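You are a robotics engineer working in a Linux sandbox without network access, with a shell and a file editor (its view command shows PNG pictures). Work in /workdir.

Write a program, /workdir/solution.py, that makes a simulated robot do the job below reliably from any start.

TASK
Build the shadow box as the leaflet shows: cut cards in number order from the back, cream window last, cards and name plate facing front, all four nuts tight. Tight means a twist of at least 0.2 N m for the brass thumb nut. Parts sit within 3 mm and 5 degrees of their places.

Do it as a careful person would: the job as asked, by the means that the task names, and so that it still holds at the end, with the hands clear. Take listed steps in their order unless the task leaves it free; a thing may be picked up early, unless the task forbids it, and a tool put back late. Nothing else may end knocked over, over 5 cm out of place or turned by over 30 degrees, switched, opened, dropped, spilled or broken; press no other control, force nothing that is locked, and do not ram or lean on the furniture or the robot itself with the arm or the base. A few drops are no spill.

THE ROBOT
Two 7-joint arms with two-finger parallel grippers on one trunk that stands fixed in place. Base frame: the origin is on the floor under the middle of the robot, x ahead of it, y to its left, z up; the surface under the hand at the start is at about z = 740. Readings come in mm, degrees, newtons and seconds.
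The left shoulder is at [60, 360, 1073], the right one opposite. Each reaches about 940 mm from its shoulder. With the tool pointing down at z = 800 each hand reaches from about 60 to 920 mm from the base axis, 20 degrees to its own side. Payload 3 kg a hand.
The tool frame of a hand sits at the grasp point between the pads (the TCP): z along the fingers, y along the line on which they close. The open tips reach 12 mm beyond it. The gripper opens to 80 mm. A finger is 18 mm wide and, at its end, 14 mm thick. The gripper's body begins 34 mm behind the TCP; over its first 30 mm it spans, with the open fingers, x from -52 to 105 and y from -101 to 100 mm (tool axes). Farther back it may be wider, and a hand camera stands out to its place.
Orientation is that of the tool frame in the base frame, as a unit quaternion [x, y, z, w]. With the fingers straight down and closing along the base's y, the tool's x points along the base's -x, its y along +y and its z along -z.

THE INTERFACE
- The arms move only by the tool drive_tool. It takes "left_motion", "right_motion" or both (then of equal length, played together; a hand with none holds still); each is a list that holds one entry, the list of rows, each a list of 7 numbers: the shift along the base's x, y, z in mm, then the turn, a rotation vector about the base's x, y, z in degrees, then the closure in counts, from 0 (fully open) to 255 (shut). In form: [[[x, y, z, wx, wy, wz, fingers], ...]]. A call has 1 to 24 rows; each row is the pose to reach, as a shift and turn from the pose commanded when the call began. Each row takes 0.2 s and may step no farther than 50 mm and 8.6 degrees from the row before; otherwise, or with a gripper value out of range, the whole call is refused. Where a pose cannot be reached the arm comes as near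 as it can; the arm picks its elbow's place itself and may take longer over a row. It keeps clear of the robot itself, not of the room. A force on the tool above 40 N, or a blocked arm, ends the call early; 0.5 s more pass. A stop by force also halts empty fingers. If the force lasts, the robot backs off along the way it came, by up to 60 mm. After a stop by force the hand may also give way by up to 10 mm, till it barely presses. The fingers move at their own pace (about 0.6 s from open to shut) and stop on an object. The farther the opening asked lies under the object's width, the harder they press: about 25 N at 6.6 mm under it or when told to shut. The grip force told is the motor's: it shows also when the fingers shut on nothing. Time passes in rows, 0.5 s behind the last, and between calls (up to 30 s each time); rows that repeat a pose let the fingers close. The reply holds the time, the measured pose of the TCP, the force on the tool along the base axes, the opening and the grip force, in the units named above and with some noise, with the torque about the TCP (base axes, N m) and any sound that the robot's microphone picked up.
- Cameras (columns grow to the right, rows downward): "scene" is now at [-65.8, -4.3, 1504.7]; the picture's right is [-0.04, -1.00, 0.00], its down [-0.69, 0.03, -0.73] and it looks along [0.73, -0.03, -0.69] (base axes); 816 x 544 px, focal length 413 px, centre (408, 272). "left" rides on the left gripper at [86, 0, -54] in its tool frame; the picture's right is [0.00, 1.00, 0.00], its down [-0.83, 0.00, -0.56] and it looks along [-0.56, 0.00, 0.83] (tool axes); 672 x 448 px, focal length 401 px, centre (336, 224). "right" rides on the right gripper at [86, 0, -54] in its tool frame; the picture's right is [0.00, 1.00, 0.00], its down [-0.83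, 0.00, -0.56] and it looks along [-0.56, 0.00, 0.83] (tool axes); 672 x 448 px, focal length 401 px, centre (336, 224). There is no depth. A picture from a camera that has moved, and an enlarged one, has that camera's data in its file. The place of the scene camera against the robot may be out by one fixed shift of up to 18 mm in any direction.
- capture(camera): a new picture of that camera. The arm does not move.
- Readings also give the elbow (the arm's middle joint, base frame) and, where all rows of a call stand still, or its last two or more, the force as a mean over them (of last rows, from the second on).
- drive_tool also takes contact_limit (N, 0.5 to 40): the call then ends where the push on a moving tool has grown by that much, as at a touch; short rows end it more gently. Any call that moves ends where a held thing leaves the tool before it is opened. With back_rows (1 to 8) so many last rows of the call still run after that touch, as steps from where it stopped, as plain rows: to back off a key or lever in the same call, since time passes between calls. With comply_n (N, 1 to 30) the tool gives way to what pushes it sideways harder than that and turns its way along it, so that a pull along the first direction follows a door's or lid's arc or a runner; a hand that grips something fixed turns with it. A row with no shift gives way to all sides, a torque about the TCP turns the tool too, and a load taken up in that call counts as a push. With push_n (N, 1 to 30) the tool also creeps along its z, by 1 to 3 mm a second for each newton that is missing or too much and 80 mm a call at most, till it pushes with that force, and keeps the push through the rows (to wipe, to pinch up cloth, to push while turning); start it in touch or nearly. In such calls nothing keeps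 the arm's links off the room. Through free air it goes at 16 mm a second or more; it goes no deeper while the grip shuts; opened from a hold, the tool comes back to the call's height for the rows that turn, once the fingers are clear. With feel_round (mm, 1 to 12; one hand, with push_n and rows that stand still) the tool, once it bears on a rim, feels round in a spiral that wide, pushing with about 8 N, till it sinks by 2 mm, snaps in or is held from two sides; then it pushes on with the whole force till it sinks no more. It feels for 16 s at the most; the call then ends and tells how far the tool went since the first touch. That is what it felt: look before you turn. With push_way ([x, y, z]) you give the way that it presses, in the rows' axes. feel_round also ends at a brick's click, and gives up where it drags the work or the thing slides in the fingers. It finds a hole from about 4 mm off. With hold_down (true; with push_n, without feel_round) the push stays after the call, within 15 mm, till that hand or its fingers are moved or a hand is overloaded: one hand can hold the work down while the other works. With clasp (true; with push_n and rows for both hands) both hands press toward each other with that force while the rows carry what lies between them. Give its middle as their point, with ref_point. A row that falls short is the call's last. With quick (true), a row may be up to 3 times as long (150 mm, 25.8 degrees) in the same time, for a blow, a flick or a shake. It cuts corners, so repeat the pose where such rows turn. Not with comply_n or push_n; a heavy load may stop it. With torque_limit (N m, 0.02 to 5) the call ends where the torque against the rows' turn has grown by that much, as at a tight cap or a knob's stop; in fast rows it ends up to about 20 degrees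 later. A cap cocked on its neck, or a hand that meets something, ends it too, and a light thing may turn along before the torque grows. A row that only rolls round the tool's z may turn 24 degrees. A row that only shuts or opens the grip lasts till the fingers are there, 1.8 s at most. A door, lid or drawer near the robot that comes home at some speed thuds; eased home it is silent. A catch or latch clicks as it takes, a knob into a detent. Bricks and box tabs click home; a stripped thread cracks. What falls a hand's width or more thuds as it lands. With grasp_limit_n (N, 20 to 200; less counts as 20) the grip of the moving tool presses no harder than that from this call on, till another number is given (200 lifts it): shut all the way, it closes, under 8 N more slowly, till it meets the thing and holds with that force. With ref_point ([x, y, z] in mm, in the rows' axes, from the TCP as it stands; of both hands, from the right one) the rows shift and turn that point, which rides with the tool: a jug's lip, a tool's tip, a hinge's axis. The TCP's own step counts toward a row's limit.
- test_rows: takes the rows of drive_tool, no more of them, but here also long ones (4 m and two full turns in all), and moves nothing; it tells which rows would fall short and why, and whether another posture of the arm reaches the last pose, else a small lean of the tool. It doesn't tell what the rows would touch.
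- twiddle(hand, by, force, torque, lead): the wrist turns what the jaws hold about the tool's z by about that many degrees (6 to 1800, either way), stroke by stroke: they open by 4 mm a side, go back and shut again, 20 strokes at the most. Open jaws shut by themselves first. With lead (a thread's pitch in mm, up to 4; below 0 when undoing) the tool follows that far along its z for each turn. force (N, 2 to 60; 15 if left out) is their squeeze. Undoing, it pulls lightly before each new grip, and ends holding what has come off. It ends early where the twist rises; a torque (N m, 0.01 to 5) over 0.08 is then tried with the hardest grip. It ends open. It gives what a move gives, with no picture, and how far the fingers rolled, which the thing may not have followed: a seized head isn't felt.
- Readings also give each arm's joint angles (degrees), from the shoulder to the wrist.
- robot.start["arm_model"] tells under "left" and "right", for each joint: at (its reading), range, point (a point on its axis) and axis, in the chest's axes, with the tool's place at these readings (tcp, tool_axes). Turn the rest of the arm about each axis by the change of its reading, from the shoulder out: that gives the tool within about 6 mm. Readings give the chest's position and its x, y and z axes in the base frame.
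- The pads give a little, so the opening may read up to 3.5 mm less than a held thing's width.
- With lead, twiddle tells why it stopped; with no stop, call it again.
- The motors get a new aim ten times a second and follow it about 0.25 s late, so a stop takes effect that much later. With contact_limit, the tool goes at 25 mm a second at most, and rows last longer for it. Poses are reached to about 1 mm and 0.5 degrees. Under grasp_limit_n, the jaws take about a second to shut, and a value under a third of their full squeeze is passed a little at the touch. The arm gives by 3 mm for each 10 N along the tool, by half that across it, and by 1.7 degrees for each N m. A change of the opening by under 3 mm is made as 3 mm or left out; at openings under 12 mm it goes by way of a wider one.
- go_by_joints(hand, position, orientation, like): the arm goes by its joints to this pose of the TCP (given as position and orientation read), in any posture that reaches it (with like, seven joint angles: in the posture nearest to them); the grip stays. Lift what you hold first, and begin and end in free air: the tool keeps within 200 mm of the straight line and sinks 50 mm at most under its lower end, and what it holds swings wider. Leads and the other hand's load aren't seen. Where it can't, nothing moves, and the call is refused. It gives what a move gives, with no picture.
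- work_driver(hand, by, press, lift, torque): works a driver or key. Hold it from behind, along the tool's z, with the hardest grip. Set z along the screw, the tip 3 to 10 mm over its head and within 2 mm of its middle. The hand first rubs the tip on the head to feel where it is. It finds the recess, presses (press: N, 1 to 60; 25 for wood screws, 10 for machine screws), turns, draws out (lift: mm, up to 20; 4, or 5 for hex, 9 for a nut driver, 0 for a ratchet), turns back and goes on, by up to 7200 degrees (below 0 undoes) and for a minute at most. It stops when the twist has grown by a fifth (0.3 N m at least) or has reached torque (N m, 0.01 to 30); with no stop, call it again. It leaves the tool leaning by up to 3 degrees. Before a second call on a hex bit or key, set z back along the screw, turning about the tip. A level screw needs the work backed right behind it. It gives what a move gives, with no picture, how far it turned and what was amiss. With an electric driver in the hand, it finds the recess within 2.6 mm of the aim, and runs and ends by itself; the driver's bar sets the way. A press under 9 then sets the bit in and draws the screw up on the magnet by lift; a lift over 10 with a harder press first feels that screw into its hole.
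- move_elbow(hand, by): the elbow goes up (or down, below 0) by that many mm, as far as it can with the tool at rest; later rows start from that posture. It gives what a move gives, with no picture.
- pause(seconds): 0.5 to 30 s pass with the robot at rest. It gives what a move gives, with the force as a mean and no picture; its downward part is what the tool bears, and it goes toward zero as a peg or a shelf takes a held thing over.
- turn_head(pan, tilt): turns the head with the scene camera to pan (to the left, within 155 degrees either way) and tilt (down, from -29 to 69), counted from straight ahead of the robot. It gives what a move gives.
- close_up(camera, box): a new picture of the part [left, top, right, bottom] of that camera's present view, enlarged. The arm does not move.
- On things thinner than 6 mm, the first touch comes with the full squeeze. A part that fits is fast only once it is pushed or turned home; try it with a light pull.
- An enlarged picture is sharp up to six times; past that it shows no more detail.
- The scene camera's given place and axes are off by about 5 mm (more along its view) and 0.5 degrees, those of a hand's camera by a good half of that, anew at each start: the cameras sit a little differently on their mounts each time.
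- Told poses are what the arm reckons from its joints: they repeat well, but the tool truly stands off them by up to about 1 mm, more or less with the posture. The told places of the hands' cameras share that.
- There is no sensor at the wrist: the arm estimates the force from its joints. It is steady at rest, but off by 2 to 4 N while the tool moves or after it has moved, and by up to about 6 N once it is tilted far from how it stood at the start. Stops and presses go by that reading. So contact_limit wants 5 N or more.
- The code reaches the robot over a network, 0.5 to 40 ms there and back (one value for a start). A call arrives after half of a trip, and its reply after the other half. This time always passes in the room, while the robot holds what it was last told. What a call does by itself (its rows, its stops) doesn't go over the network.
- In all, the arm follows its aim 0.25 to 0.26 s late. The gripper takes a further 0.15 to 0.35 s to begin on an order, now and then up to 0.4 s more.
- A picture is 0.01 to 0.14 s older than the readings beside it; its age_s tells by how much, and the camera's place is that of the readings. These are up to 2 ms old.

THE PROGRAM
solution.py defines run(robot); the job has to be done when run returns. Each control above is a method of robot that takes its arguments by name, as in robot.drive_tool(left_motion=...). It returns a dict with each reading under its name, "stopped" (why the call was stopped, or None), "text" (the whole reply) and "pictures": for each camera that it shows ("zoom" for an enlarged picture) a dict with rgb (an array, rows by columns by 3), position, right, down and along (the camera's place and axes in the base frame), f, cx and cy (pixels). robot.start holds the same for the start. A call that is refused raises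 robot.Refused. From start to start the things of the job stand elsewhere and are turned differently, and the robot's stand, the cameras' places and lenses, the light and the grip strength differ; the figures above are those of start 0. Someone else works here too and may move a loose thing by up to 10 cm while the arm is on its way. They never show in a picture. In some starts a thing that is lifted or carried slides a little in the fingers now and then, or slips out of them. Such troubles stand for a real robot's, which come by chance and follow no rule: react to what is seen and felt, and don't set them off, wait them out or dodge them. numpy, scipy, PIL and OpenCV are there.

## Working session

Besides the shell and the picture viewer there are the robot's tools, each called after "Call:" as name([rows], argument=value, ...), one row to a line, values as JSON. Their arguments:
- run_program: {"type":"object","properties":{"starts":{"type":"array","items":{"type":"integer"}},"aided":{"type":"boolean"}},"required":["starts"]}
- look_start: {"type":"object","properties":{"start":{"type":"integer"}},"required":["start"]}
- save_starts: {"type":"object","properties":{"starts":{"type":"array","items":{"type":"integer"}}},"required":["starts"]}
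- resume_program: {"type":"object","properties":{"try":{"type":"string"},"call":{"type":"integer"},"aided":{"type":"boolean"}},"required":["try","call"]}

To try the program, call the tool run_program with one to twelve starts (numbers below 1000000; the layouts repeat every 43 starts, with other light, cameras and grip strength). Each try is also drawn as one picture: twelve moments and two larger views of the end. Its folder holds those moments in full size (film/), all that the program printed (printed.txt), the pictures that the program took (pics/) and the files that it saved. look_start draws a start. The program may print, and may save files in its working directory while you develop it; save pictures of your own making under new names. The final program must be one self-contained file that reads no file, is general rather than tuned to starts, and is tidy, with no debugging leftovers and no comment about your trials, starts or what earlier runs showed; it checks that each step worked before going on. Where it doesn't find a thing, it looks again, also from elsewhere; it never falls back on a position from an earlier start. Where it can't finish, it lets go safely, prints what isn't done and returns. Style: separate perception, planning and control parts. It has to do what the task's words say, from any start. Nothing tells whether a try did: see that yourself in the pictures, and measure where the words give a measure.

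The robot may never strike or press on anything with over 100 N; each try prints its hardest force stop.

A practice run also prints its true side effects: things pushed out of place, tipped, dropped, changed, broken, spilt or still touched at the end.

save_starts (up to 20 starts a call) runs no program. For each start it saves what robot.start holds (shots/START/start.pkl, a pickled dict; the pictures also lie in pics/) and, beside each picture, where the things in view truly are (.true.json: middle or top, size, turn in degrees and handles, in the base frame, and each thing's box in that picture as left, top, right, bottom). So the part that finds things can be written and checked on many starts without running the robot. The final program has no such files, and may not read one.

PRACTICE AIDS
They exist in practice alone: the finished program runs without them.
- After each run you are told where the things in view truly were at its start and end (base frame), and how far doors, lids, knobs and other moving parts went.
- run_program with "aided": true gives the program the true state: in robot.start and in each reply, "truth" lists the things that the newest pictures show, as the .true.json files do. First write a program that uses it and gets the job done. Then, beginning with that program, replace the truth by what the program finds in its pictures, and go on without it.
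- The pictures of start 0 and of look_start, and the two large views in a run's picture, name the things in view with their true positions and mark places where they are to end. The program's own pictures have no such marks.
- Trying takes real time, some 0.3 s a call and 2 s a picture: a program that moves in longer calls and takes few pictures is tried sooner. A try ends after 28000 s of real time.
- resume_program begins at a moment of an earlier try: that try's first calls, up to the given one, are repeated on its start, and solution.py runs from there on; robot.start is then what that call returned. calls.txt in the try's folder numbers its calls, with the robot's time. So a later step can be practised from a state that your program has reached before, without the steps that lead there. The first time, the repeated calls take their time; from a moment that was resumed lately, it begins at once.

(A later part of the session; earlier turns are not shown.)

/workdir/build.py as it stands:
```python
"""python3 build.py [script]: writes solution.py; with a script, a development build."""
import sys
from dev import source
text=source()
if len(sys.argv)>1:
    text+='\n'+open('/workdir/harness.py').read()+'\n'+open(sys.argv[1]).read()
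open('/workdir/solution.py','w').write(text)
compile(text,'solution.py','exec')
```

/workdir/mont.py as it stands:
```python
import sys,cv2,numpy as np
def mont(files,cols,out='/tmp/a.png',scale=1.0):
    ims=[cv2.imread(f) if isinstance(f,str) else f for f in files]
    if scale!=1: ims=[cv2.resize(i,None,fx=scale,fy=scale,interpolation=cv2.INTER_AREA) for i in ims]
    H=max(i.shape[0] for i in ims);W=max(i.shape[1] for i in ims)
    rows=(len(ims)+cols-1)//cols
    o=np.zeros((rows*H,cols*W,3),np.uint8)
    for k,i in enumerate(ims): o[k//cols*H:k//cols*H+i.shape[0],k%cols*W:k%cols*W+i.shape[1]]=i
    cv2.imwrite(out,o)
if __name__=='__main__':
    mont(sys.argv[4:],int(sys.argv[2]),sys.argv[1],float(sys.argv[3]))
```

Call:
run_program(starts=[130,151,165,158,172,179])

```text
start 130: the program ran to its end; ended at 440 s after 239 calls; force stops 0; side effects: none; picture: runs/049_start130/film.png
truly, at the start (base frame, mm): shadow box base middle [654.0, -135.0, 814.0], turned -98.0 degrees; grooved side middle [665.0, 22.0, 808.0], turned 90.0 degrees; grooved side middle [665.0, -519.0, 814.0], turned -90.0 degrees; blue cut card middle [737.0, 137.0, 807.0], turned -90.0 degrees; yellow cut card middle [572.0, 137.0, 807.0], turned -90.0 degrees; purple cut card middle [667.0, 137.0, 807.0], turned -90.0 degrees; teal cut card middle [785.0, 137.0, 807.0], turned -90.0 degrees; beige cut card middle [620.0, 137.0, 807.0], turned -90.0 degrees; brown cut card middle [714.0, 137.0, 807.0], turned -90.0 degrees; red cut card middle [549.0, 137.0, 807.0], turned -90.0 degrees; white cut card middle [643.0, 137.0, 807.0], turned -90.0 degrees; pink cut card middle [761.0, 137.0, 807.0], turned -90.0 degrees; green cut card middle [596.0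, 137.0, 808.0], turned -90.0 degrees; cream window card middle [690.0, 137.0, 808.0], turned -90.0 degrees; clear top plate middle [713.0, -388.0, 784.0], turned -90.0 degrees; brass name plate middle [560.0, -388.0, 769.0], turned -90.0 degrees
truly, at the end (base frame, mm): shadow box base middle [482.0, -139.0, 814.0], turned -91.0 degrees; grooved side middle [491.0, -56.0, 818.0], turned 89.0 degrees; grooved side middle [480.0, -319.0, 766.0], turned -30.0 degrees; blue cut card middle [737.0, 137.0, 807.0], turned -90.0 degrees; yellow cut card middle [572.0, 137.0, 807.0], turned -90.0 degrees; purple cut card middle [667.0, 137.0, 807.0], turned -90.0 degrees; teal cut card middle [785.0, 137.0, 807.0], turned -90.0 degrees; beige cut card middle [620.0, 137.0, 807.0], turned -90.0 degrees; brown cut card middle [714.0, 137.0, 807.0], turned -90.0 degrees; red cut card middle [549.0, 137.0, 807.0], turned -90.0 degrees; white cut card middle [643.0, 137.0, 807.0], turned -90.0 degrees; pink cut card middle [761.0, 137.0, 807.0], turned -90.0 degrees; green cut card middle [596.0, 137.0, 808.0], turned -90.0 degrees; cream window card middle [690.0, 137.0, 808.0], turned -90.0 degrees; clear top plate middle [717.0, -389.0, 786.0], turned -91.0 degrees; brass name plate middle [561.0, -388.0, 769.0], turned -90.0 degrees
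 -0.29] moved [-0.49 -0.09 -0.3 ] 0.3s
[199 t=377] measure ['0198_scene', '0199_right'] sway [ 0.04  0.16 -0.09] [-0.17 -0.03 -0.11]
       nut 1 0.97 [-0.1   0.06  0.39  0.01 -0.   -0.  ]
       tray 0.62 [-0.01  0.33  0.    0.    0.    0.38]
[200 t=380] feel limit 8 left -0.3 force [0.  0.  0.1] at [ 602.2 -294.5  772.7]
[200 t=380] will drop nut 1 after 103 of 399
[203 t=383] grip [(24.6, 44.7)]
[206 t=387] STOPPED drive_tool the held thing left the tool (practice) [380.3, 499.9, 1000.1] [602.1, -294.5, 925.7]
Trying again: the held thing left the tool (practice).
[206 t=387] SETBACK the held thing left the tool (practice)
[221 t=408] measure ['0213_scene', '0215_right', '0217_right', '0219_right'] sway [ 0.16  0.42 -0.58] [0.12 0.31 0.03]
       nut 1 0.31 [ 0.44 -0.17  0.    0.    0.   -0.09]
       base 0.9 [ 0.37 -0.12  0.    0.    0.    0.01]
       rack 0.96 [0.09 0.1  0.   0.   0.   0.03]
       tray 0.89 [ 0.33 -0.34  0.    0.    0.   -0.09]
[221 t=408] _adopt nut 1 base [552.97 -55.82 885.94   0.23  -0.75  -0.98] support 0.27 best 0.31 -> 0.31
[221 t=408] _adopt nut 1 table [ 603.75 -295.86  758.37    0.03   -0.03   -0.  ] support 0.88 best 0.31 -> 0.88
[221 t=408] _adopt nut 1 table [ 615.6  -370.94  742.1     0.      0.      0.  ] support 0.00 best 0.88 -> 0.88
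[221 t=408] _adopt nut 1 table [ 729.22 -252.18  879.21   -0.06    0.02   -0.  ] support 0.54 best 0.88 -> 0.88
[223 t=420] feel limit 8 left -0.1 force [-0.4  0.7  0.1] at [ 604.4 -296.6  817.8]
[225 t=420] track tray () ['0224_scene', '0225_right'] 0.82 [ 712.96 -388.31   -0.28] moved [-0.13 -0.19 -0.28] 0.3s
[225 t=420] measure ['0224_scene', '0225_right'] sway [ 0.06  0.13 -0.1 ] [-0.15 -0.05  0.01]
       nut 1 0.88 [ 0.12 -0.17  0.01  0.08  0.02  0.  ]
       tray 0.69 [0.09 0.21 0.   0.   0.   0.43]
[226 t=423] feel limit 8 left -0.2 force [-0.2 -0.2 -1. ] at [ 604.5 -296.2  772.7]
[229 t=426] grip [(24.6, 44.7)]
[234 t=431] track base () ['0233_scene', '0234_right'] 0.99 [ 489.66 -139.4    -0.98] moved [-0.24  0.11 -0.  ] 0.2s
[234 t=431] measure ['0233_scene', '0234_right'] sway [ 0.21  0.37 -0.04] [-0.07 -0.07  0.3 ]
       nut 1 1.0 [ 0.1   0.94 -0.29  0.42 -0.    0.  ]
       base 0.97 [-0.2  -0.19  0.    0.    0.   -0.  ]
       left side 1.0 [-0.13 -0.11  0.03 -0.02 -0.04  0.01]
[236 t=436] feel limit 6 left 0.4 force [ 1.3  0.8 -1.1] at [ 609.3 -323.5  773.5]
[239 t=440] MARK fetch15
0 ok
1 FAILED the right side is nowhere that the fingers could take it from
14 ok
15 ok

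start 151: the program ran to its end; ended at 433 s after 263 calls; force stops 0; side effects: none; picture: runs/049_start151/film.png
truly, at the start (base frame, mm): shadow box base middle [777.0, 13.0, 814.0], turned -92.0 degrees; grooved side middle [765.0, 172.0, 808.0], turned 90.0 degrees; grooved side middle [765.0, -369.0, 814.0], turned -90.0 degrees; blue cut card middle [837.0, 287.0, 807.0], turned -90.0 degrees; yellow cut card middle [672.0, 287.0, 807.0], turned -90.0 degrees; purple cut card middle [767.0, 287.0, 807.0], turned -90.0 degrees; teal cut card middle [885.0, 287.0, 807.0], turned -90.0 degrees; beige cut card middle [720.0, 287.0, 807.0], turned -90.0 degrees; brown cut card middle [814.0, 287.0, 807.0], turned -90.0 degrees; red cut card middle [649.0, 287.0, 807.0], turned -90.0 degrees; white cut card middle [743.0, 287.0, 807.0], turned -90.0 degrees; pink cut card middle [861.0, 287.0, 807.0], turned -90.0 degrees; green cut card middle [696.0, 287.0, 808.0], turned -90.0 degrees; cream window card middle [790.0, 287.0, 808.0], turned -90.0 degrees; clear top plate middle [813.0, -238.0, 784.0], turned -90.0 degrees; brass name plate middle [660.0, -238.0, 769.0], turned -90.0 degrees
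truly, at the end (base frame, mm): shadow box base middle [494.0, 7.0, 814.0], turned -90.0 degrees; grooved side middle [502.0, 90.0, 818.0], turned 90.0 degrees; grooved side middle [502.0, -78.0, 818.0], turned -90.0 degrees; blue cut card middle [837.0, 287.0, 807.0], turned -90.0 degrees; yellow cut card middle [672.0, 288.0, 807.0], turned -90.0 degrees; purple cut card middle [767.0, 288.0, 807.0], turned -90.0 degrees; teal cut card middle [885.0, 287.0, 807.0], turned -90.0 degrees; beige cut card middle [720.0, 288.0, 807.0], turned -90.0 degrees; brown cut card middle [815.0, 288.0, 807.0], turned -90.0 degrees; red cut card middle [649.0, 287.0, 807.0], turned -90.0 degrees; white cut card middle [744.0, 288.0, 807.0], turned -90.0 degrees; pink cut card middle [861.0, 287.0, 807.0], turned -90.0 degrees; green cut card middle [696.0, 288.0, 807.0], turned -90.0 degrees; cream window card middle [791.0, 288.0, 807.0], turned -90.0 degrees; clear top plate middle [502.0, 7.0, 888.0], turned -90.0 degrees; brass name plate middle [660.0, -239.0, 769.0], turned -90.0 degrees
17  0.    0.    0.   -0.04]
       rack 0.98 [ 0.17 -0.15  0.    0.    0.   -0.04]
       tray 0.89 [-0.11  0.12  0.    0.    0.    0.03]
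[239 t=394] _adopt nut 1 base [564.39  93.66 881.51   0.15  -1.58   0.03] support 0.31 best 0.28 -> 0.28
[239 t=394] _adopt nut 1 table [653.65 -91.11 758.42  -0.02   0.05  -0.  ] support 0.30 best 0.28 -> 0.28
[239 t=394] _adopt nut 1 table [664.09 -90.58 740.8    0.01  -0.02  -0.  ] support 0.73 best 0.28 -> 0.71
[239 t=394] _adopt nut 1 table [777.2   26.22 878.9   -0.07  -0.02   0.  ] support 0.43 best 0.71 -> 0.71
[242 t=408] feel limit 8 left -0.0 force [ 3.2  0.2 -1.6] at [664.3 -90.4 800.3]
[244 t=408] track base () ['0243_scene', '0244_right'] 0.92 [501.95   6.56   0.08] moved [-0.42  0.16  0.05] 0.1s
[244 t=408] measure ['0243_scene', '0244_right'] sway [ 0.01 -0.15  0.1 ] [ 0.14  0.26 -0.17]
       nut 1 0.94 [ 0.1   0.06 -0.31  0.02  0.03  0.  ]
       base 0.93 [ 0.19 -0.11  0.    0.    0.    0.01]
[245 t=411] feel limit 8 left 0.2 force [ 2.1  1.5 -0.5] at [664.5 -90.  755.2]
[248 t=413] grip [(25.0, 20.9)]
[253 t=419] track base () ['0252_scene', '0253_right'] 0.88 [501.96   6.1    0.  ] moved [-0.18 -0.34 -0.08] 0.3s
[253 t=419] measure ['0252_scene', '0253_right'] sway [ 0.02 -0.23  0.04] [ 0.17 -0.21  0.24]
       nut 1 1.0 [-0.18 -0.23 -0.87 -0.01 -0.   -0.  ]
       base 0.86 [0.17 0.21 0.   0.   0.   0.06]
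       left side 0.97 [ 0.04  0.15  0.09  0.08  0.01 -0.06]
       right side 0.93 [-0.03 -0.03  0.21  0.03 -0.02  0.04]
[255 t=421] feel limit 7 left 0.3 force [ 3.9  0.6 -0.5] at [564.5  93.7 905.7]
[256 t=422] STOPPED drive_tool stopped in row 2 (right hand): the force on the tool changed by as much as was asked; the commanded pose now l [379.6, 499.8, 1000.7] [564.7, 93.7, 900.4]
[257 t=423] feel limit 5.0 left 1.9 force [ 4.2 -0.4  1.7] at [564.7  93.7 900.3]
[258 t=431] twiddle ['fingers rolled: 150.0', 'strokes: 2']
[258 t=431] twiddle (150, 38) (150.0, None) force [ 2.1 -0.8 -2.7] at [563.7  93.9 898.7] roll 96.0
[263 t=433] track base () ['0262_scene', '0263_right'] 0.88 [502.29   6.82   0.08] moved [0.17 0.51 0.02] 0.3s
[263 t=433] measure ['0262_scene', '0263_right'] sway [-0.02 -0.23  0.22] [-0.25 -0.37  0.42]
       nut 1 0.95 [ 0.04  0.01  0.18  0.04 -0.07 -0.01]
       base 0.97 [-0.1   0.11  0.    0.    0.   -0.08]
       left side 0.95 [-0.12  0.09 -0.04 -0.07  0.04  0.09]
       right side 0.93 [-0.06 -0.3  -0.31  0.03  0.04 -0.06]
[263 t=433] MARK install15
0 ok
1 ok
14 ok
15 ok

start 165: the program ran to its end; ended at 425 s after 242 calls; force stops 0; side effects: none; picture: runs/049_start165/film.png
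truly, at the start (base frame, mm): shadow box base middle [700.0, -37.0, 814.0], turned -100.0 degrees; grooved side middle [715.0, 122.0, 808.0], turned 90.0 degrees; grooved side middle [715.0, -419.0, 814.0], turned -90.0 degrees; blue cut card middle [787.0, 237.0, 807.0], turned -90.0 degrees; yellow cut card middle [622.0, 237.0, 807.0], turned -90.0 degrees; purple cut card middle [717.0, 237.0, 807.0], turned -90.0 degrees; teal cut card middle [835.0, 237.0, 807.0], turned -90.0 degrees; beige cut card middle [670.0, 237.0, 807.0], turned -90.0 degrees; brown cut card middle [764.0, 237.0, 807.0], turned -90.0 degrees; red cut card middle [599.0, 237.0, 807.0], turned -90.0 degrees; white cut card middle [693.0, 237.0, 807.0], turned -90.0 degrees; pink cut card middle [811.0, 237.0, 807.0], turned -90.0 degrees; green cut card middle [646.0, 237.0, 808.0], turned -90.0 degrees; cream window card middle [740.0, 237.0, 808.0], turned -90.0 degrees; clear top plate middle [763.0, -288.0, 784.0], turned -90.0 degrees; brass name plate middle [610.0, -288.0, 769.0], turned -90.0 degrees
truly, at the end (base frame, mm): shadow box base middle [531.0, -39.0, 814.0], turned -90.0 degrees; grooved side middle [539.0, 45.0, 818.0], turned 90.0 degrees; grooved side middle [538.0, -124.0, 818.0], turned -90.0 degrees; blue cut card middle [787.0, 237.0, 807.0], turned -90.0 degrees; yellow cut card middle [623.0, 238.0, 807.0], turned -90.0 degrees; purple cut card middle [717.0, 238.0, 807.0], turned -90.0 degrees; teal cut card middle [835.0, 237.0, 807.0], turned -90.0 degrees; beige cut card middle [670.0, 238.0, 807.0], turned -90.0 degrees; brown cut card middle [765.0, 238.0, 807.0], turned -90.0 degrees; red cut card middle [599.0, 237.0, 807.0], turned -90.0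 degrees; white cut card middle [694.0, 238.0, 807.0], turned -90.0 degrees; pink cut card middle [811.0, 237.0, 807.0], turned -90.0 degrees; green cut card middle [646.0, 238.0, 807.0], turned -90.0 degrees; cream window card middle [741.0, 238.0, 807.0], turned -90.0 degrees; clear top plate middle [539.0, -39.0, 888.0], turned -90.0 degrees; brass name plate middle [610.0, -288.0, 769.0], turned -90.0 degrees
ft side 0.99 [ 0.18  0.04 -0.08  0.03 -0.03 -0.01]
       right side 0.99 [-0.23  0.06 -0.11 -0.    0.05 -0.  ]
[202 t=372] feel limit 7 left -0.1 force [-0.1  1.5 -2.3] at [539.3 -39.7 908.7]
[203 t=374] feel limit 10.0 left 0.3 force [-1.8  1.9 -1.9] at [539.6 -39.4 899.1]
[208 t=377] track base () ['0207_scene', '0208_right'] 0.92 [538.91 -39.15  -0.22] moved [-0.05 -0.16  0.  ] 0.4s
[208 t=377] measure ['0207_scene', '0208_right'] sway [0.11 0.6  0.17] [ 0.14 -0.01  0.41]
       top plate 0.84 [ 0.   -0.24  0.17  0.03  0.03 -0.04]
       base 0.92 [-0.16  0.03  0.    0.    0.    0.03]
       left side 0.97 [-0.12  0.06 -0.09 -0.01 -0.01 -0.  ]
       right side 0.98 [ 0.17 -0.07  0.04  0.03  0.02 -0.  ]
[208 t=377] MARK install14
[208 t=377] ===== install15 nut 1
[211 t=382] track tray () ['0210_scene', '0211_right'] 0.95 [ 763.75 -288.55   -0.06] moved [ 0.06 -0.37 -0.05] 0.3s
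[211 t=382] measure ['0210_scene', '0211_right'] sway [ 0.02 -0.01 -0.47] [-0.32 -0.3   0.25]
       nut 1 0.89 [-0.05 -0.02  0.07  0.02  0.01  0.  ]
       tray 0.97 [ 0.15 -0.13  0.    0.    0.    0.02]
[213 t=386] feel limit 8 left -0.2 force [0.  1.9 1.6] at [ 660.  -222.9  772.6]
[213 t=386] will drop nut 1 after 230 of 429
[216 t=388] grip [(24.7, 30.8)]
[220 t=394] STOPPED drive_tool the held thing left the tool (practice) [380.4, 499.7, 1000.4] [626.3, -68.3, 925.4]
Trying again: the held thing left the tool (practice).
[220 t=394] SETBACK the held thing left the tool (practice)
[235 t=419] measure ['0227_scene', '0229_right', '0231_right', '0233_right'] sway [ 0.04  0.31 -0.26] [0.13 0.12 0.52]
       nut 1 0.3 [-0.41  0.62  0.    0.    0.    0.05]
       base 0.96 [ 0.52 -0.02  0.    0.    0.   -0.01]
       rack 0.97 [-0.08 -0.13  0.    0.    0.    0.13]
       tray 0.95 [-0.36  0.71  0.    0.    0.    0.05]
[235 t=419] _adopt nut 1 base [602.23  47.24 884.94  -2.95  -1.48  -0.21] support 0.30 best 0.30 -> 0.30
[235 t=419] _adopt nut 1 table [637.44 -70.2  757.45   0.01   0.03   0.  ] support 0.26 best 0.30 -> 0.30
[235 t=419] _adopt nut 1 table [638.66 -60.97 738.31   0.     0.03  -0.  ] support 0.76 best 0.30 -> 0.76
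[235 t=419] _adopt nut 1 table [763.15  11.32 879.52   0.03   0.03  -0.  ] support 0.56 best 0.76 -> 0.76
Trying again: the fingers cannot get at the nut 1.
[235 t=419] SETBACK the fingers cannot get at the nut 1
[238 t=423] MARK fail15
[238 t=423] SETBACK the fingers cannot get at the nut 1
0 ok
1 ok
14 ok
15 FAILED the fingers cannot get at the nut 1

start 158: the program ran to its end; ended at 476 s after 247 calls; force stops 0; side effects: none; picture: runs/049_start158/film.png
truly, at the start (base frame, mm): shadow box base middle [673.0, -30.0, 814.0], turned -12.0 degrees; grooved side middle [715.0, 122.0, 808.0], turned 90.0 degrees; grooved side middle [715.0, -419.0, 814.0], turned -90.0 degrees; blue cut card middle [787.0, 237.0, 807.0], turned -90.0 degrees; yellow cut card middle [622.0, 237.0, 807.0], turned -90.0 degrees; purple cut card middle [717.0, 237.0, 807.0], turned -90.0 degrees; teal cut card middle [835.0, 237.0, 807.0], turned -90.0 degrees; beige cut card middle [670.0, 237.0, 807.0], turned -90.0 degrees; brown cut card middle [764.0, 237.0, 807.0], turned -90.0 degrees; red cut card middle [599.0, 237.0, 807.0], turned -90.0 degrees; white cut card middle [693.0, 237.0, 807.0], turned -90.0 degrees; pink cut card middle [811.0, 237.0, 807.0], turned -90.0 degrees; green cut card middle [646.0, 237.0, 808.0], turned -90.0 degrees; cream window card middle [740.0, 237.0, 808.0], turned -90.0 degrees; clear top plate middle [763.0, -288.0, 784.0], turned -90.0 degrees; brass name plate middle [610.0, -288.0, 769.0], turned -90.0 degrees
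truly, at the end (base frame, mm): shadow box base middle [531.0, -44.0, 814.0], turned -91.0 degrees; grooved side middle [714.0, 45.0, 765.0], turned -90.0 degrees; grooved side middle [558.0, -157.0, 807.0], turned -101.0 degrees; blue cut card middle [787.0, 237.0, 807.0], turned -90.0 degrees; yellow cut card middle [622.0, 237.0, 807.0], turned -90.0 degrees; purple cut card middle [717.0, 237.0, 807.0], turned -90.0 degrees; teal cut card middle [835.0, 237.0, 807.0], turned -90.0 degrees; beige cut card middle [670.0, 237.0, 807.0], turned -90.0 degrees; brown cut card middle [764.0, 237.0, 807.0], turned -90.0 degrees; red cut card middle [599.0, 237.0, 807.0], turned -90.0 degrees; white cut card middle [693.0, 237.0, 807.0], turned -90.0 degrees; pink cut card middle [811.0, 237.0, 807.0], turned -90.0 degrees; green cut card middle [646.0, 237.0, 808.0], turned -90.0 degrees; cream window card middle [740.0, 237.0, 808.0], turned -90.0 degrees; clear top plate middle [767.0, -288.0, 786.0], turned -91.0 degrees; brass name plate middle [611.0, -288.0, 769.0], turned -90.0 degrees
3_scene', '0204_right'] 0.88 [ 763.45 -287.47    0.  ] moved [ 0.4   0.48 -0.04] 0.3s
[204 t=407] measure ['0203_scene', '0204_right'] sway [-0.09  0.03 -0.37] [-0.04 -0.36  0.01]
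       nut 1 0.96 [-0.12 -0.07 -0.31  0.03 -0.07 -0.  ]
       tray 0.8 [ 0.15 -0.2   0.    0.    0.    0.12]
[206 t=410] feel limit 8 left 0.4 force [-0.3 -1.4  1.4] at [ 659.7 -221.2  772.9]
[206 t=410] will drop nut 1 after 207 of 423
[209 t=413] grip [(24.6, 38.2)]
[213 t=419] STOPPED drive_tool the held thing left the tool (practice) [380.3, 499.8, 1000.2] [634.6, -105.0, 925.6]
Trying again: the held thing left the tool (practice).
[213 t=419] SETBACK the held thing left the tool (practice)
[228 t=444] measure ['0220_scene', '0222_right', '0224_right', '0226_right'] sway [ 0.3  -0.22 -0.4 ] [-0.06 -0.17  0.34]
       nut 1 0.2 [-0.17 -0.16  0.    0.    0.   -0.05]
       base 0.92 [ 0.13 -0.28  0.    0.    0.    0.01]
       rack 0.63 [-0.1   0.27  0.    0.    0.    0.02]
       tray 0.91 [-0.22 -0.25  0.    0.    0.   -0.05]
[228 t=444] _adopt nut 1 base [600.98  42.31 882.46   1.56   1.35  -0.76] support 0.31 best 0.20 -> 0.20
[228 t=444] _adopt nut 1 table [694.7  -46.73 757.19   0.02   0.07  -0.  ] support 0.29 best 0.20 -> 0.20
[228 t=444] _adopt nut 1 table [703.97 -49.77 740.51   0.04  -0.04  -0.  ] support 0.82 best 0.20 -> 0.82
[228 t=444] _adopt nut 1 table [742.8  -64.24 879.47  -0.01  -0.01   0.  ] support 0.48 best 0.82 -> 0.82
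[231 t=457] feel limit 8 left -0.2 force [-0.6 -0.6  1.6] at [704.8 -50.  799.8]
[233 t=457] track base () ['0232_scene', '0233_right'] 0.97 [538.81 -43.89  -0.83] moved [ 0.01  0.31 -0.01] 0.0s
[233 t=457] measure ['0232_scene', '0233_right'] sway [ 0.01 -0.18 -0.05] [ 0.09 -0.07  0.12]
       nut 1 0.93 [ 0.02  0.09 -0.3   0.03  0.    0.  ]
       base 0.97 [ 0.03 -0.07  0.    0.    0.   -0.  ]
[234 t=460] feel limit 8 left -0.1 force [ 0.3 -1.1  0.7] at [704.4 -49.6 754.6]
[237 t=462] grip [(24.6, 38.0)]
[242 t=468] track base () ['0241_scene', '0242_right'] 0.97 [538.98 -44.18  -0.81] moved [ 0.15 -0.22  0.02] 0.0s
[242 t=468] measure ['0241_scene', '0242_right'] sway [ 0.07  0.   -0.01] [-0.01 -0.15  0.35]
       nut 1 1.0 [ 0.02  0.04 -0.43  0.11  0.09  0.  ]
       base 0.97 [-0. -0.  0.  0.  0.  0.]
[244 t=473] feel limit 6 left -0.3 force [ 0.1 -2.   0.3] at [ 659.8 -222.   772.9]
[247 t=476] MARK fetch15
0 FAILED the left side is nowhere that the fingers could take it from
1 FAILED the fingers missed the right side
14 ok
15 ok

start 172: the program ran to its end; ended at 433 s after 234 calls; force stops 0; side effects: none; picture: runs/049_start172/film.png
truly, at the start (base frame, mm): shadow box base middle [723.0, 22.0, 814.0], turned -170.0 degrees; grooved side middle [715.0, 172.0, 808.0], turned 90.0 degrees; grooved side middle [715.0, -369.0, 814.0], turned -90.0 degrees; blue cut card middle [787.0, 287.0, 807.0], turned -90.0 degrees; yellow cut card middle [622.0, 287.0, 807.0], turned -90.0 degrees; purple cut card middle [717.0, 287.0, 807.0], turned -90.0 degrees; teal cut card middle [835.0, 287.0, 807.0], turned -90.0 degrees; beige cut card middle [670.0, 287.0, 807.0], turned -90.0 degrees; brown cut card middle [764.0, 287.0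, 807.0], turned -90.0 degrees; red cut card middle [599.0, 287.0, 807.0], turned -90.0 degrees; white cut card middle [693.0, 287.0, 807.0], turned -90.0 degrees; pink cut card middle [811.0, 287.0, 807.0], turned -90.0 degrees; green cut card middle [646.0, 287.0, 808.0], turned -90.0 degrees; cream window card middle [740.0, 287.0, 808.0], turned -90.0 degrees; clear top plate middle [763.0, -238.0, 784.0], turned -90.0 degrees; brass name plate middle [610.0, -238.0, 769.0], turned -90.0 degrees
truly, at the end (base frame, mm): shadow box base middle [531.0, 10.0, 814.0], turned -90.0 degrees; grooved side middle [539.0, 94.0, 818.0], turned 90.0 degrees; grooved side middle [539.0, -73.0, 818.0], turned -90.0 degrees; blue cut card middle [787.0, 287.0, 807.0], turned -90.0 degrees; yellow cut card middle [622.0, 287.0, 807.0], turned -90.0 degrees; purple cut card middle [717.0, 287.0, 807.0], turned -90.0 degrees; teal cut card middle [835.0, 287.0, 807.0], turned -90.0 degrees; beige cut card middle [670.0, 287.0, 807.0], turned -90.0 degrees; brown cut card middle [764.0, 287.0, 807.0], turned -90.0 degrees; red cut card middle [599.0, 287.0, 807.0], turned -90.0 degrees; white cut card middle [693.0, 287.0, 807.0], turned -90.0 degrees; pink cut card middle [811.0, 287.0, 807.0], turned -90.0 degrees; green cut card middle [646.0, 287.0, 808.0], turned -90.0 degrees; cream window card middle [740.0, 287.0, 808.0], turned -90.0 degrees; clear top plate middle [679.0, -170.0, 790.0], turned -101.0 degrees; brass name plate middle [610.0, -237.0, 769.0], turned -90.0 degrees
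.36] [ 0.19 -0.16  0.44]
       top plate 0.22 [-0.5  -0.17  0.    0.    0.    0.02]
       base 0.93 [-0.32 -0.32  0.    0.    0.   -0.07]
       rack 0.97 [-1.03 -1.02  0.    0.    0.    0.18]
       tray 0.88 [-0.5  -0.17  0.    0.    0.    0.02]
[199 t=367] _adopt top plate base [538.93  10.38 873.56  -0.32   0.08   0.04] support 0.37 best 0.22 -> 0.22
[199 t=367] _adopt top plate table [ 676.31 -168.11  756.45   10.92    2.2   -11.08] support 0.42 best 0.22 -> 0.22
[207 t=389] measure ['0200_scene', '0202_right', '0204_right', '0206_right'] sway [-0.19 -0.02 -0.98] [0.2  0.57 0.32]
       top plate 0.22 [ 0.49  0.21  0.    0.    0.   -0.  ]
       base 0.85 [0.32 0.34 0.   0.   0.   0.08]
       rack 0.87 [ 0.93  0.95  0.    0.    0.   -0.12]
       tray 0.92 [ 0.49  0.21  0.    0.    0.   -0.  ]
[207 t=389] _adopt top plate base [539.28  11.22 873.16  -0.47   0.09   0.05] support 0.36 best 0.22 -> 0.22
[207 t=389] _adopt top plate table [ 846.05 -177.35  752.59   -3.79   16.99  -37.49] support 0.32 best 0.22 -> 0.22
[207 t=389] MARK fail14
[207 t=389] SETBACK the top plate is nowhere that the fingers could take it from
[211 t=406] ===== fetch15 nut 1
[214 t=410] track tray () ['0213_scene', '0214_right'] 0.9 [ 763.57 -238.46   -0.1 ] moved [ 0.4  -0.12 -0.04] 0.3s
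[214 t=410] measure ['0213_scene', '0214_right'] sway [ 0.15 -0.03 -0.58] [-0.46  0.04  0.1 ]
       nut 1 0.85 [-0.33  0.03  0.13 -0.02  0.05  0.  ]
       tray 0.87 [-0.03 -0.23  0.    0.    0.    0.05]
Trying again: the right hand fell short.
[215 t=412] SETBACK the right hand fell short
[221 t=418] track tray () ['0220_scene', '0221_right'] 0.89 [ 763.73 -238.65   -0.08] moved [ 0.18  0.04 -0.03] 0.3s
[221 t=418] measure ['0220_scene', '0221_right'] sway [ 0.07 -0.03 -0.63] [-0.48  0.06 -0.04]
       nut 1 0.87 [-0.29 -0.16  0.   -0.02  0.04 -0.  ]
       tray 0.91 [-0.3  -0.12  0.    0.    0.    0.03]
Trying again: the right hand fell short.
[222 t=419] SETBACK the right hand fell short
[228 t=425] track tray () ['0227_scene', '0228_right'] 0.9 [ 763.71 -238.74   -0.09] moved [ 0.28  0.02 -0.03] 0.3s
[228 t=425] measure ['0227_scene', '0228_right'] sway [ 0.1  -0.06 -0.55] [-0.4   0.04  0.07]
       nut 1 0.81 [-0.25 -0.19  0.09 -0.02  0.03  0.  ]
       tray 0.93 [-0.21 -0.11  0.    0.    0.    0.03]
[229 t=426] MARK fail15
[229 t=426] SETBACK the right hand fell short
0 ok
1 ok
14 FAILED the top plate is nowhere that the fingers could take it from
15 FAILED the right hand fell short

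start 179: the program ran to its end; ended at 420 s after 228 calls; force stops 0; side effects: none; picture: runs/049_start179/film.png
truly, at the start (base frame, mm): shadow box base middle [665.0, -193.0, 814.0], turned -85.0 degrees; grooved side middle [665.0, -28.0, 808.0], turned 90.0 degrees; grooved side middle [665.0, -569.0, 814.0], turned -90.0 degrees; blue cut card middle [737.0, 87.0, 807.0], turned -90.0 degrees; yellow cut card middle [572.0, 87.0, 807.0], turned -90.0 degrees; purple cut card middle [667.0, 87.0, 807.0], turned -90.0 degrees; teal cut card middle [785.0, 87.0, 807.0], turned -90.0 degrees; beige cut card middle [620.0, 87.0, 807.0], turned -90.0 degrees; brown cut card middle [714.0, 87.0, 807.0], turned -90.0 degrees; red cut card middle [549.0, 87.0, 807.0], turned -90.0 degrees; white cut card middle [643.0, 87.0, 807.0], turned -90.0 degrees; pink cut card middle [761.0, 87.0, 807.0], turned -90.0 degrees; green cut card middle [596.0, 87.0, 808.0], turned -90.0 degrees; cream window card middle [690.0, 87.0, 808.0], turned -90.0 degrees; clear top plate middle [713.0, -438.0, 784.0], turned -90.0 degrees; brass name plate middle [560.0, -438.0, 769.0], turned -90.0 degrees
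truly, at the end (base frame, mm): shadow box base middle [480.0, -189.0, 814.0], turned -90.0 degrees; grooved side middle [489.0, -106.0, 818.0], turned 90.0 degrees; grooved side middle [488.0, -274.0, 818.0], turned -90.0 degrees; blue cut card middle [737.0, 87.0, 807.0], turned -90.0 degrees; yellow cut card middle [572.0, 87.0, 807.0], turned -90.0 degrees; purple cut card middle [667.0, 88.0, 807.0], turned -90.0 degrees; teal cut card middle [785.0, 87.0, 807.0], turned -90.0 degrees; beige cut card middle [620.0, 88.0, 807.0], turned -90.0 degrees; brown cut card middle [715.0, 88.0, 807.0], turned -90.0 degrees; red cut card middle [549.0, 87.0, 807.0], turned -90.0 degrees; white cut card middle [641.0, 88.0, 807.0], turned -90.0 degrees; pink cut card middle [761.0, 87.0, 807.0], turned -90.0 degrees; green cut card middle [596.0, 88.0, 807.0], turned -90.0 degrees; cream window card middle [691.0, 88.0, 807.0], turned -90.0 degrees; clear top plate middle [622.0, -348.0, 787.0], turned -114.0 degrees; brass name plate middle [560.0, -438.0, 769.0], turned -90.0 degrees
[ 0.19 -0.48  0.    0.    0.    0.18]
[204 t=395] STOPPED drive_tool stopped in row 2 (right hand): the force on the tool changed by as much as was asked; the commanded pose now l [379.5, 500.5, 1000.4] [609.5, -372.6, 795.0]
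[205 t=396] STOPPED drive_tool stopped in row 2 (right hand): the force on the tool changed by as much as was asked; the commanded pose now l [379.5, 500.5, 1000.4] [610.0, -372.5, 794.9]
[205 t=396] feel limit 8 left 22.0 force [-0.4  1.7  0.3] at [ 610.  -372.5  794.9]
Trying again: the fingers met something at the nut 1.
[205 t=396] SETBACK the fingers met something at the nut 1
[211 t=401] track tray () ['0210_scene', '0211_right'] 0.81 [ 713.54 -438.92    0.  ] moved [-0.13  0.04 -0.07] 0.3s
[211 t=401] measure ['0210_scene', '0211_right'] sway [ 0.01 -0.17 -0.37] [-0.17 -0.11  0.18]
       nut 1 0.9 [-0.09 -0.25 -0.04 -0.05  0.04 -0.  ]
       tray 0.87 [-0.04 -0.12  0.    0.    0.    0.08]
[213 t=403] STOPPED drive_tool stopped in row 2 (right hand): the force on the tool changed by as much as was asked; the commanded pose now l [379.6, 500.8, 1000.4] [609.3, -372.4, 795.0]
[214 t=404] STOPPED drive_tool stopped in row 2 (right hand): the force on the tool changed by as much as was asked; the commanded pose now l [379.7, 500.8, 1000.4] [609.4, -372.1, 795.1]
[214 t=404] feel limit 8 left 22.3 force [-0.6  2.6  0.2] at [ 609.4 -372.1  795.1]
Trying again: the fingers met something at the nut 1.
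[214 t=404] SETBACK the fingers met something at the nut 1
[220 t=410] track tray () ['0219_scene', '0220_right'] 0.82 [ 713.49 -438.9    -0.01] moved [-0.    0.14 -0.08] 0.3s
[220 t=410] measure ['0219_scene', '0220_right'] sway [ 0.02 -0.17 -0.3 ] [-0.14 -0.13  0.27]
       nut 1 0.88 [-0.19 -0.32  0.05 -0.1   0.03  0.  ]
       tray 0.85 [-0.01 -0.17  0.    0.    0.    0.06]
[222 t=412] STOPPED drive_tool stopped in row 2 (right hand): the force on the tool changed by as much as was asked; the commanded pose now l [379.6, 500.8, 1000.4] [609.4, -372.8, 795.0]
[223 t=413] STOPPED drive_tool stopped in row 2 (right hand): the force on the tool changed by as much as was asked; the commanded pose now l [379.6, 500.8, 1000.4] [609.7, -372.7, 795.0]
[223 t=413] feel limit 8 left 22.1 force [-1.5  1.   1.8] at [ 609.7 -372.7  795. ]
[223 t=413] MARK fail15
[223 t=413] SETBACK the fingers met something at the nut 1
0 ok
1 ok
14 FAILED the top plate is nowhere that the fingers could take it from
15 FAILED the fingers met something at the nut 1
```

```bash
cd /workdir && sed -n 322,345p src/80_job.py && python3 build.py && python3 lint.py -u | head -20 && wc -l solution.py && cat dev.py && cat runs/046_start100/printed.txt runs/046_start117/printed.txt
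```

```text
        arms.move(hand, gate)

    def aim(self, step):
        """Holds the part over its seat, and measures both in the same pictures."""
        arms, bench, part, hand = self.arms, self.bench, step.part, step.hand
        hover = shifted(step.target(bench), z=step.entry + 10)
        way_in = raised(hover @ twist(-step.standoff), CLEAR_Z)
        poses = [pose @ inv(part.relative) for pose in (way_in, hover)]
        if step.low_elbow:
            arms.travel(hand, 0, poses.pop(0))
            arms.set_elbow(hand, LOW_ELBOW)
            arms.move(hand, poses[0], step=SLOW)
        arms.travel(hand, 0, *poses)
        if not step.holds(hand.opening):
            raise Setback(f"the {part.name} has left the fingers")
        bench.predict()
        leads = apply(step.target(bench), step.leads)
        points = np.vstack([bench.outline(part), leads + (0, 0, step.entry - 15)])
        views = [self.cameras.zoom(points), self.cameras.capture(hand)]
        self.find(bench.base, views)
        if bench.measure([part] + self.references(), views)[0] < SEEN:
            raise Setback(f"the {part.name} is not to be seen in the fingers")

    def insert(self, step):
unused local between whole
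unused local search tangents
unused local search line
unused local fit reach
unused local snap width
unused local identify_cards rack
unused local identify_cards seat
unused local load fixture
unused local others part
unused local assembly leaning
unused local outline self
unused local discover cameras
unused local genexpr view
unused local room pose
unused local neighbours self
unused local neighbours bench
unused local approach bench
unused local nudge self
unused local nudge bench
unused local nudge grasp
1971 solution.py
import sys,json,glob,pickle,os,time
def source(upto=99):
    return ''.join(open(f).read() for f in sorted(glob.glob('/workdir/src/[0-9]*.py')) if int(os.path.basename(f)[:2])<=upto)
def truth(s):
    T={}
    for c in ['scene','left','right']:
        for t in json.load(open(f'/workdir/shots/{s}/pics/000_{c}.true.json'))['things']: T[(t['name'],tuple(t['centre']))]=t
    return list(T.values())
Trying again: the nut 1 is not home.
Trying again: the nut 1 is not in its place.
The shadow box is built.
Trying again: the right hand fell short.
The shadow box is built.
```

```bash
cd /workdir && ls runs/046_start100 runs/046_start100/pics | head -30; tail -5 runs/046_start100/calls.txt; nproc; free -g
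```

```text
runs/046_start100:
calls.txt
film
film.png
pics
printed.txt
solution.py

runs/046_start100/pics:
000_left.json
000_left.png
000_right.json
000_right.png
000_scene.json
000_scene.png
008_scene.json
008_scene.png
009_zoom.json
009_zoom.png
010_zoom.json
010_zoom.png
011_zoom.json
011_zoom.png
014_left.json
014_left.png
016_left.json
016_left.png
019_left.json
019_left.png
021_left.json
576 1460.2 s capture
577 1461.1 s close_up
578 1464.5 s drive_tool
579 1464.5 s close_up
580 1464.9 s close_up
2
               total        used        free      shared  buff/cache   available
Mem:               3           0           3           0           0           3
Swap:              0           0           0
```

```bash
cd /workdir && sed -n 395,500p runs/046_start100/calls.txt | awk '{printf "%s:%s:%s  ", $1,$2,$4}'; echo; cat off.py; cat lint.py
```

```text
395:588.5:close_up  396:588.6:capture  397:590.0:drive_tool  398:590.9:drive_tool  399:592.1:drive_tool  400:592.8:drive_tool  401:593.5:drive_tool  402:594.2:drive_tool  403:657.7:twiddle  404:658.6:drive_tool  405:721.9:twiddle  406:722.8:drive_tool  407:748.9:twiddle  408:749.8:drive_tool  409:752.5:drive_tool  410:755.9:drive_tool  411:756.6:drive_tool  412:757.3:drive_tool  413:760.3:drive_tool  414:763.8:drive_tool  415:764.5:drive_tool  416:765.2:drive_tool  417:766.9:drive_tool  418:767.6:drive_tool  419:768.3:drive_tool  420:769.6:drive_tool  421:769.6:close_up  422:769.6:capture  423:770.9:drive_tool  424:771.6:drive_tool  425:773.6:drive_tool  426:773.6:close_up  427:773.6:capture  428:774.9:drive_tool  429:775.6:drive_tool  430:779.0:drive_tool  431:779.0:close_up  432:783.1:drive_tool  433:783.1:capture  434:786.2:drive_tool  435:786.2:capture  436:789.4:drive_tool  437:793.4:drive_tool  438:793.4:close_up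  439:793.4:capture  440:795.0:drive_tool  441:796.5:drive_tool  442:797.6:drive_tool  443:798.4:drive_tool  444:810.0:twiddle  445:811.5:drive_tool  446:813.4:drive_tool  447:816.8:drive_tool  448:817.5:drive_tool  449:818.2:drive_tool  450:821.1:drive_tool  451:824.6:drive_tool  452:825.3:drive_tool  453:826.0:drive_tool  454:827.9:drive_tool  455:828.6:drive_tool  456:829.4:drive_tool  457:830.9:drive_tool  458:830.9:close_up  459:830.9:capture  460:834.7:drive_tool  461:834.8:close_up  462:834.8:capture  463:836.3:drive_tool  464:837.8:drive_tool  465:838.9:drive_tool  466:839.6:drive_tool  467:840.3:drive_tool  468:842.0:drive_tool  469:844.3:drive_tool  470:846.4:drive_tool  471:846.4:close_up  472:846.5:capture  473:848.1:drive_tool  474:849.1:drive_tool  475:850.3:drive_tool  476:851.5:drive_tool  477:852.2:drive_tool  478:852.9:drive_tool  479:918.9:twiddle  480:919.8:drive_tool  481:982.9:twiddle  482:983.8:drive_tool  483:1017.3:twiddle  484:1018.2:drive_tool  485:1019.9:drive_tool  486:1023.3:drive_tool  487:1024.0:drive_tool  488:1024.7:drive_tool  489:1027.8:drive_tool  490:1031.2:drive_tool  491:1031.9:drive_tool  492:1032.6:drive_tool  493:1034.5:drive_tool  494:1035.2:drive_tool  495:1035.9:drive_tool  496:1037.2:drive_tool  497:1037.2:close_up  498:1037.3:capture  499:1040.8:drive_tool  500:1040.8:close_up  
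"""offline helpers: load a saved view with its state"""
import pickle,cv2,numpy as np
from dev import source
exec(source()); exec(open('/workdir/harness.py').read())
class Fake:
    Refused=Exception
    start=pickle.load(open('/workdir/shots/26/start.pkl','rb'))
def builder(s=26):
    f=Fake(); f.start=pickle.load(open(f'/workdir/shots/{s}/start.pkl','rb')); return Builder(f)
def loadview(b,path,setstate=True):
    d=pickle.load(open(path,'rb'))
    if setstate: restore(b,d['state'])
    pic=dict(d['picture']); pic['rgb']=cv2.imdecode(pic['rgb'],1)
    v=View(pic,b.cameras.mounts[d['camera']],(0.4,0.4,0.4,0.04,0.04,0.04),d['blocks']); v.tag=path.split('/')[-1][:-4]
    if d['camera']!='scene':
        h=getattr(b.arms,d['camera']); v.hand=h
        v.told[:3,3]+=d['state']['hands'][h.name][2][:3,3]-(v.told@inv(b.cameras.on_hand.setdefault(h,inv(d['state']['hands'][h.name][2])@v.told)))[:3,3]
    return v
import ast,builtins,sys,symtable
src=open('/workdir/solution.py').read(); top=symtable.symtable(src,'s','exec')
defined={s.get_name() for s in top.get_symbols() if s.is_assigned() or s.is_imported() or s.is_namespace()}|set(dir(builtins))
used=set()
def walk(t):
    for s in t.get_symbols():
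        if s.is_declared_global() and s.is_assigned(): defined.add(s.get_name())
        if s.is_referenced() and (s.is_global() or t is top): used.add(s.get_name())
        if t is not top and t.get_type()=='function' and s.is_local() and not s.is_referenced() and not s.get_name().startswith(('_','.')) and '-u' in sys.argv and not any(s.get_name() in [x.get_name() for x in c.get_symbols()] for c in t.get_children()): print('unused local',t.get_name(),s.get_name())
    for c in t.get_children(): walk(c)
walk(top); print('undefined:',used-defined)
if '-u' in sys.argv:
    print('unused:',defined-used-set(dir(builtins)))
    tree=ast.parse(src); attrs={n.attr for n in ast.walk(tree) if isinstance(n,ast.Attribute) and isinstance(n.ctx,ast.Load)}
    print('unused methods:',[f.name for c in ast.walk(tree) if isinstance(c,ast.ClassDef) for f in c.body if isinstance(f,ast.FunctionDef) and f.name not in attrs and not f.name.startswith('__')])
```

```bash
cd /workdir && ls runs/046_start100/pics | grep -E '^(42[0-9]|43[0-9]|45[89])' | grep png; python3 mont.py /tmp/m.png 3 0.7 runs/046_start100/pics/421_*.png runs/046_start100/pics/422_*.png runs/046_start100/pics/426_*.png runs/046_start100/pics/427_*.png runs/046_start100/pics/458_*.png runs/046_start100/pics/459_*.png; python3 lint.py -u | tail -3
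```

```text
424_zoom.png
425_right.png
427_zoom.png
428_right.png
438_zoom.png
439_right.png
undefined: set()
unused: {'_', 'run'}
unused methods: [][ WARN:0@0.006] global loadsave.cpp:275 findDecoder imread_('runs/046_start100/pics/421_*.png'): can't open/read file: check file path/integrity
[ WARN:0@0.006] global loadsave.cpp:275 findDecoder imread_('runs/046_start100/pics/422_*.png'): can't open/read file: check file path/integrity
[ WARN:0@0.006] global loadsave.cpp:275 findDecoder imread_('runs/046_start100/pics/426_*.png'): can't open/read file: check file path/integrity
[ WARN:0@0.021] global loadsave.cpp:275 findDecoder imread_('runs/046_start100/pics/458_*.png'): can't open/read file: check file path/integrity
[ WARN:0@0.021] global loadsave.cpp:275 findDecoder imread_('runs/046_start100/pics/459_*.png'): can't open/read file: check file path/integrity
Traceback (most recent call last):
  File "/workdir/mont.py", line 11, in <module>
    mont(sys.argv[4:],int(sys.argv[2]),sys.argv[1],float(sys.argv[3]))
    ~~~~^^^^^^^^^^^^^^^^^^^^^^^^^^^^^^^^^^^^^^^^^^^^^^^^^^^^^^^^^^^^^^
  File "/workdir/mont.py", line 4, in mont
    if scale!=1: ims=[cv2.resize(i,None,fx=scale,fy=scale,interpolation=cv2.INTER_AREA) for i in ims]
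                      ~~~~~~~~~~^^^^^^^^^^^^^^^^^^^^^^^^^^^^^^^^^^^^^^^^^^^^^^^^^^^^^^^
cv2.error: OpenCV(4.12.0) /io/opencv/modules/imgproc/src/resize.cpp:4208: error: (-215:Assertion failed) !ssize.empty() in function 'resize'
```

View /tmp/m.png

```text
The path /tmp/m.png does not exist. Please provide a valid path.
```

```bash
cd /workdir && ls runs/046_start100/pics | grep png | awk -F_ '$1>380' | tr '\n' ' '; grep -c . runs/046_start100/calls.txt; head -12 runs/046_start100/calls.txt
```

```text
390_zoom.png 391_right.png 398_zoom.png 399_right.png 403_zoom.png 404_right.png 414_zoom.png 415_right.png 424_zoom.png 425_right.png 427_zoom.png 428_right.png 438_zoom.png 439_right.png 467_zoom.png 468_right.png 472_zoom.png 473_right.png 477_zoom.png 479_right.png 481_right.png 484_zoom.png 485_right.png 505_zoom.png 506_right.png 508_zoom.png 509_right.png 518_zoom.png 519_right.png 548_zoom.png 549_right.png 551_zoom.png 552_right.png 561_zoom.png 562_right.png 589_zoom.png 590_right.png 592_zoom.png 593_right.png 603_zoom.png 604_right.png 631_zoom.png 632_right.png 633_zoom.png 635_zoom.png 636_zoom.png 580
1 1.3 s drive_tool
2 2.0 s drive_tool
3 4.3 s drive_tool
4 6.8 s drive_tool
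5 7.8 s turn_head
6 8.8 s pause
7 8.8 s capture
8 10.2 s close_up
9 10.2 s close_up
10 10.2 s close_up
11 16.7 s drive_tool
12 16.7 s capture
```

```bash
cd /workdir/runs/046_start100/pics && python3 /workdir/mont.py /tmp/m.png 2 0.9 467_zoom.png 468_right.png 472_zoom.png 473_right.png 505_zoom.png 506_right.png
```

```text
(no output)
```

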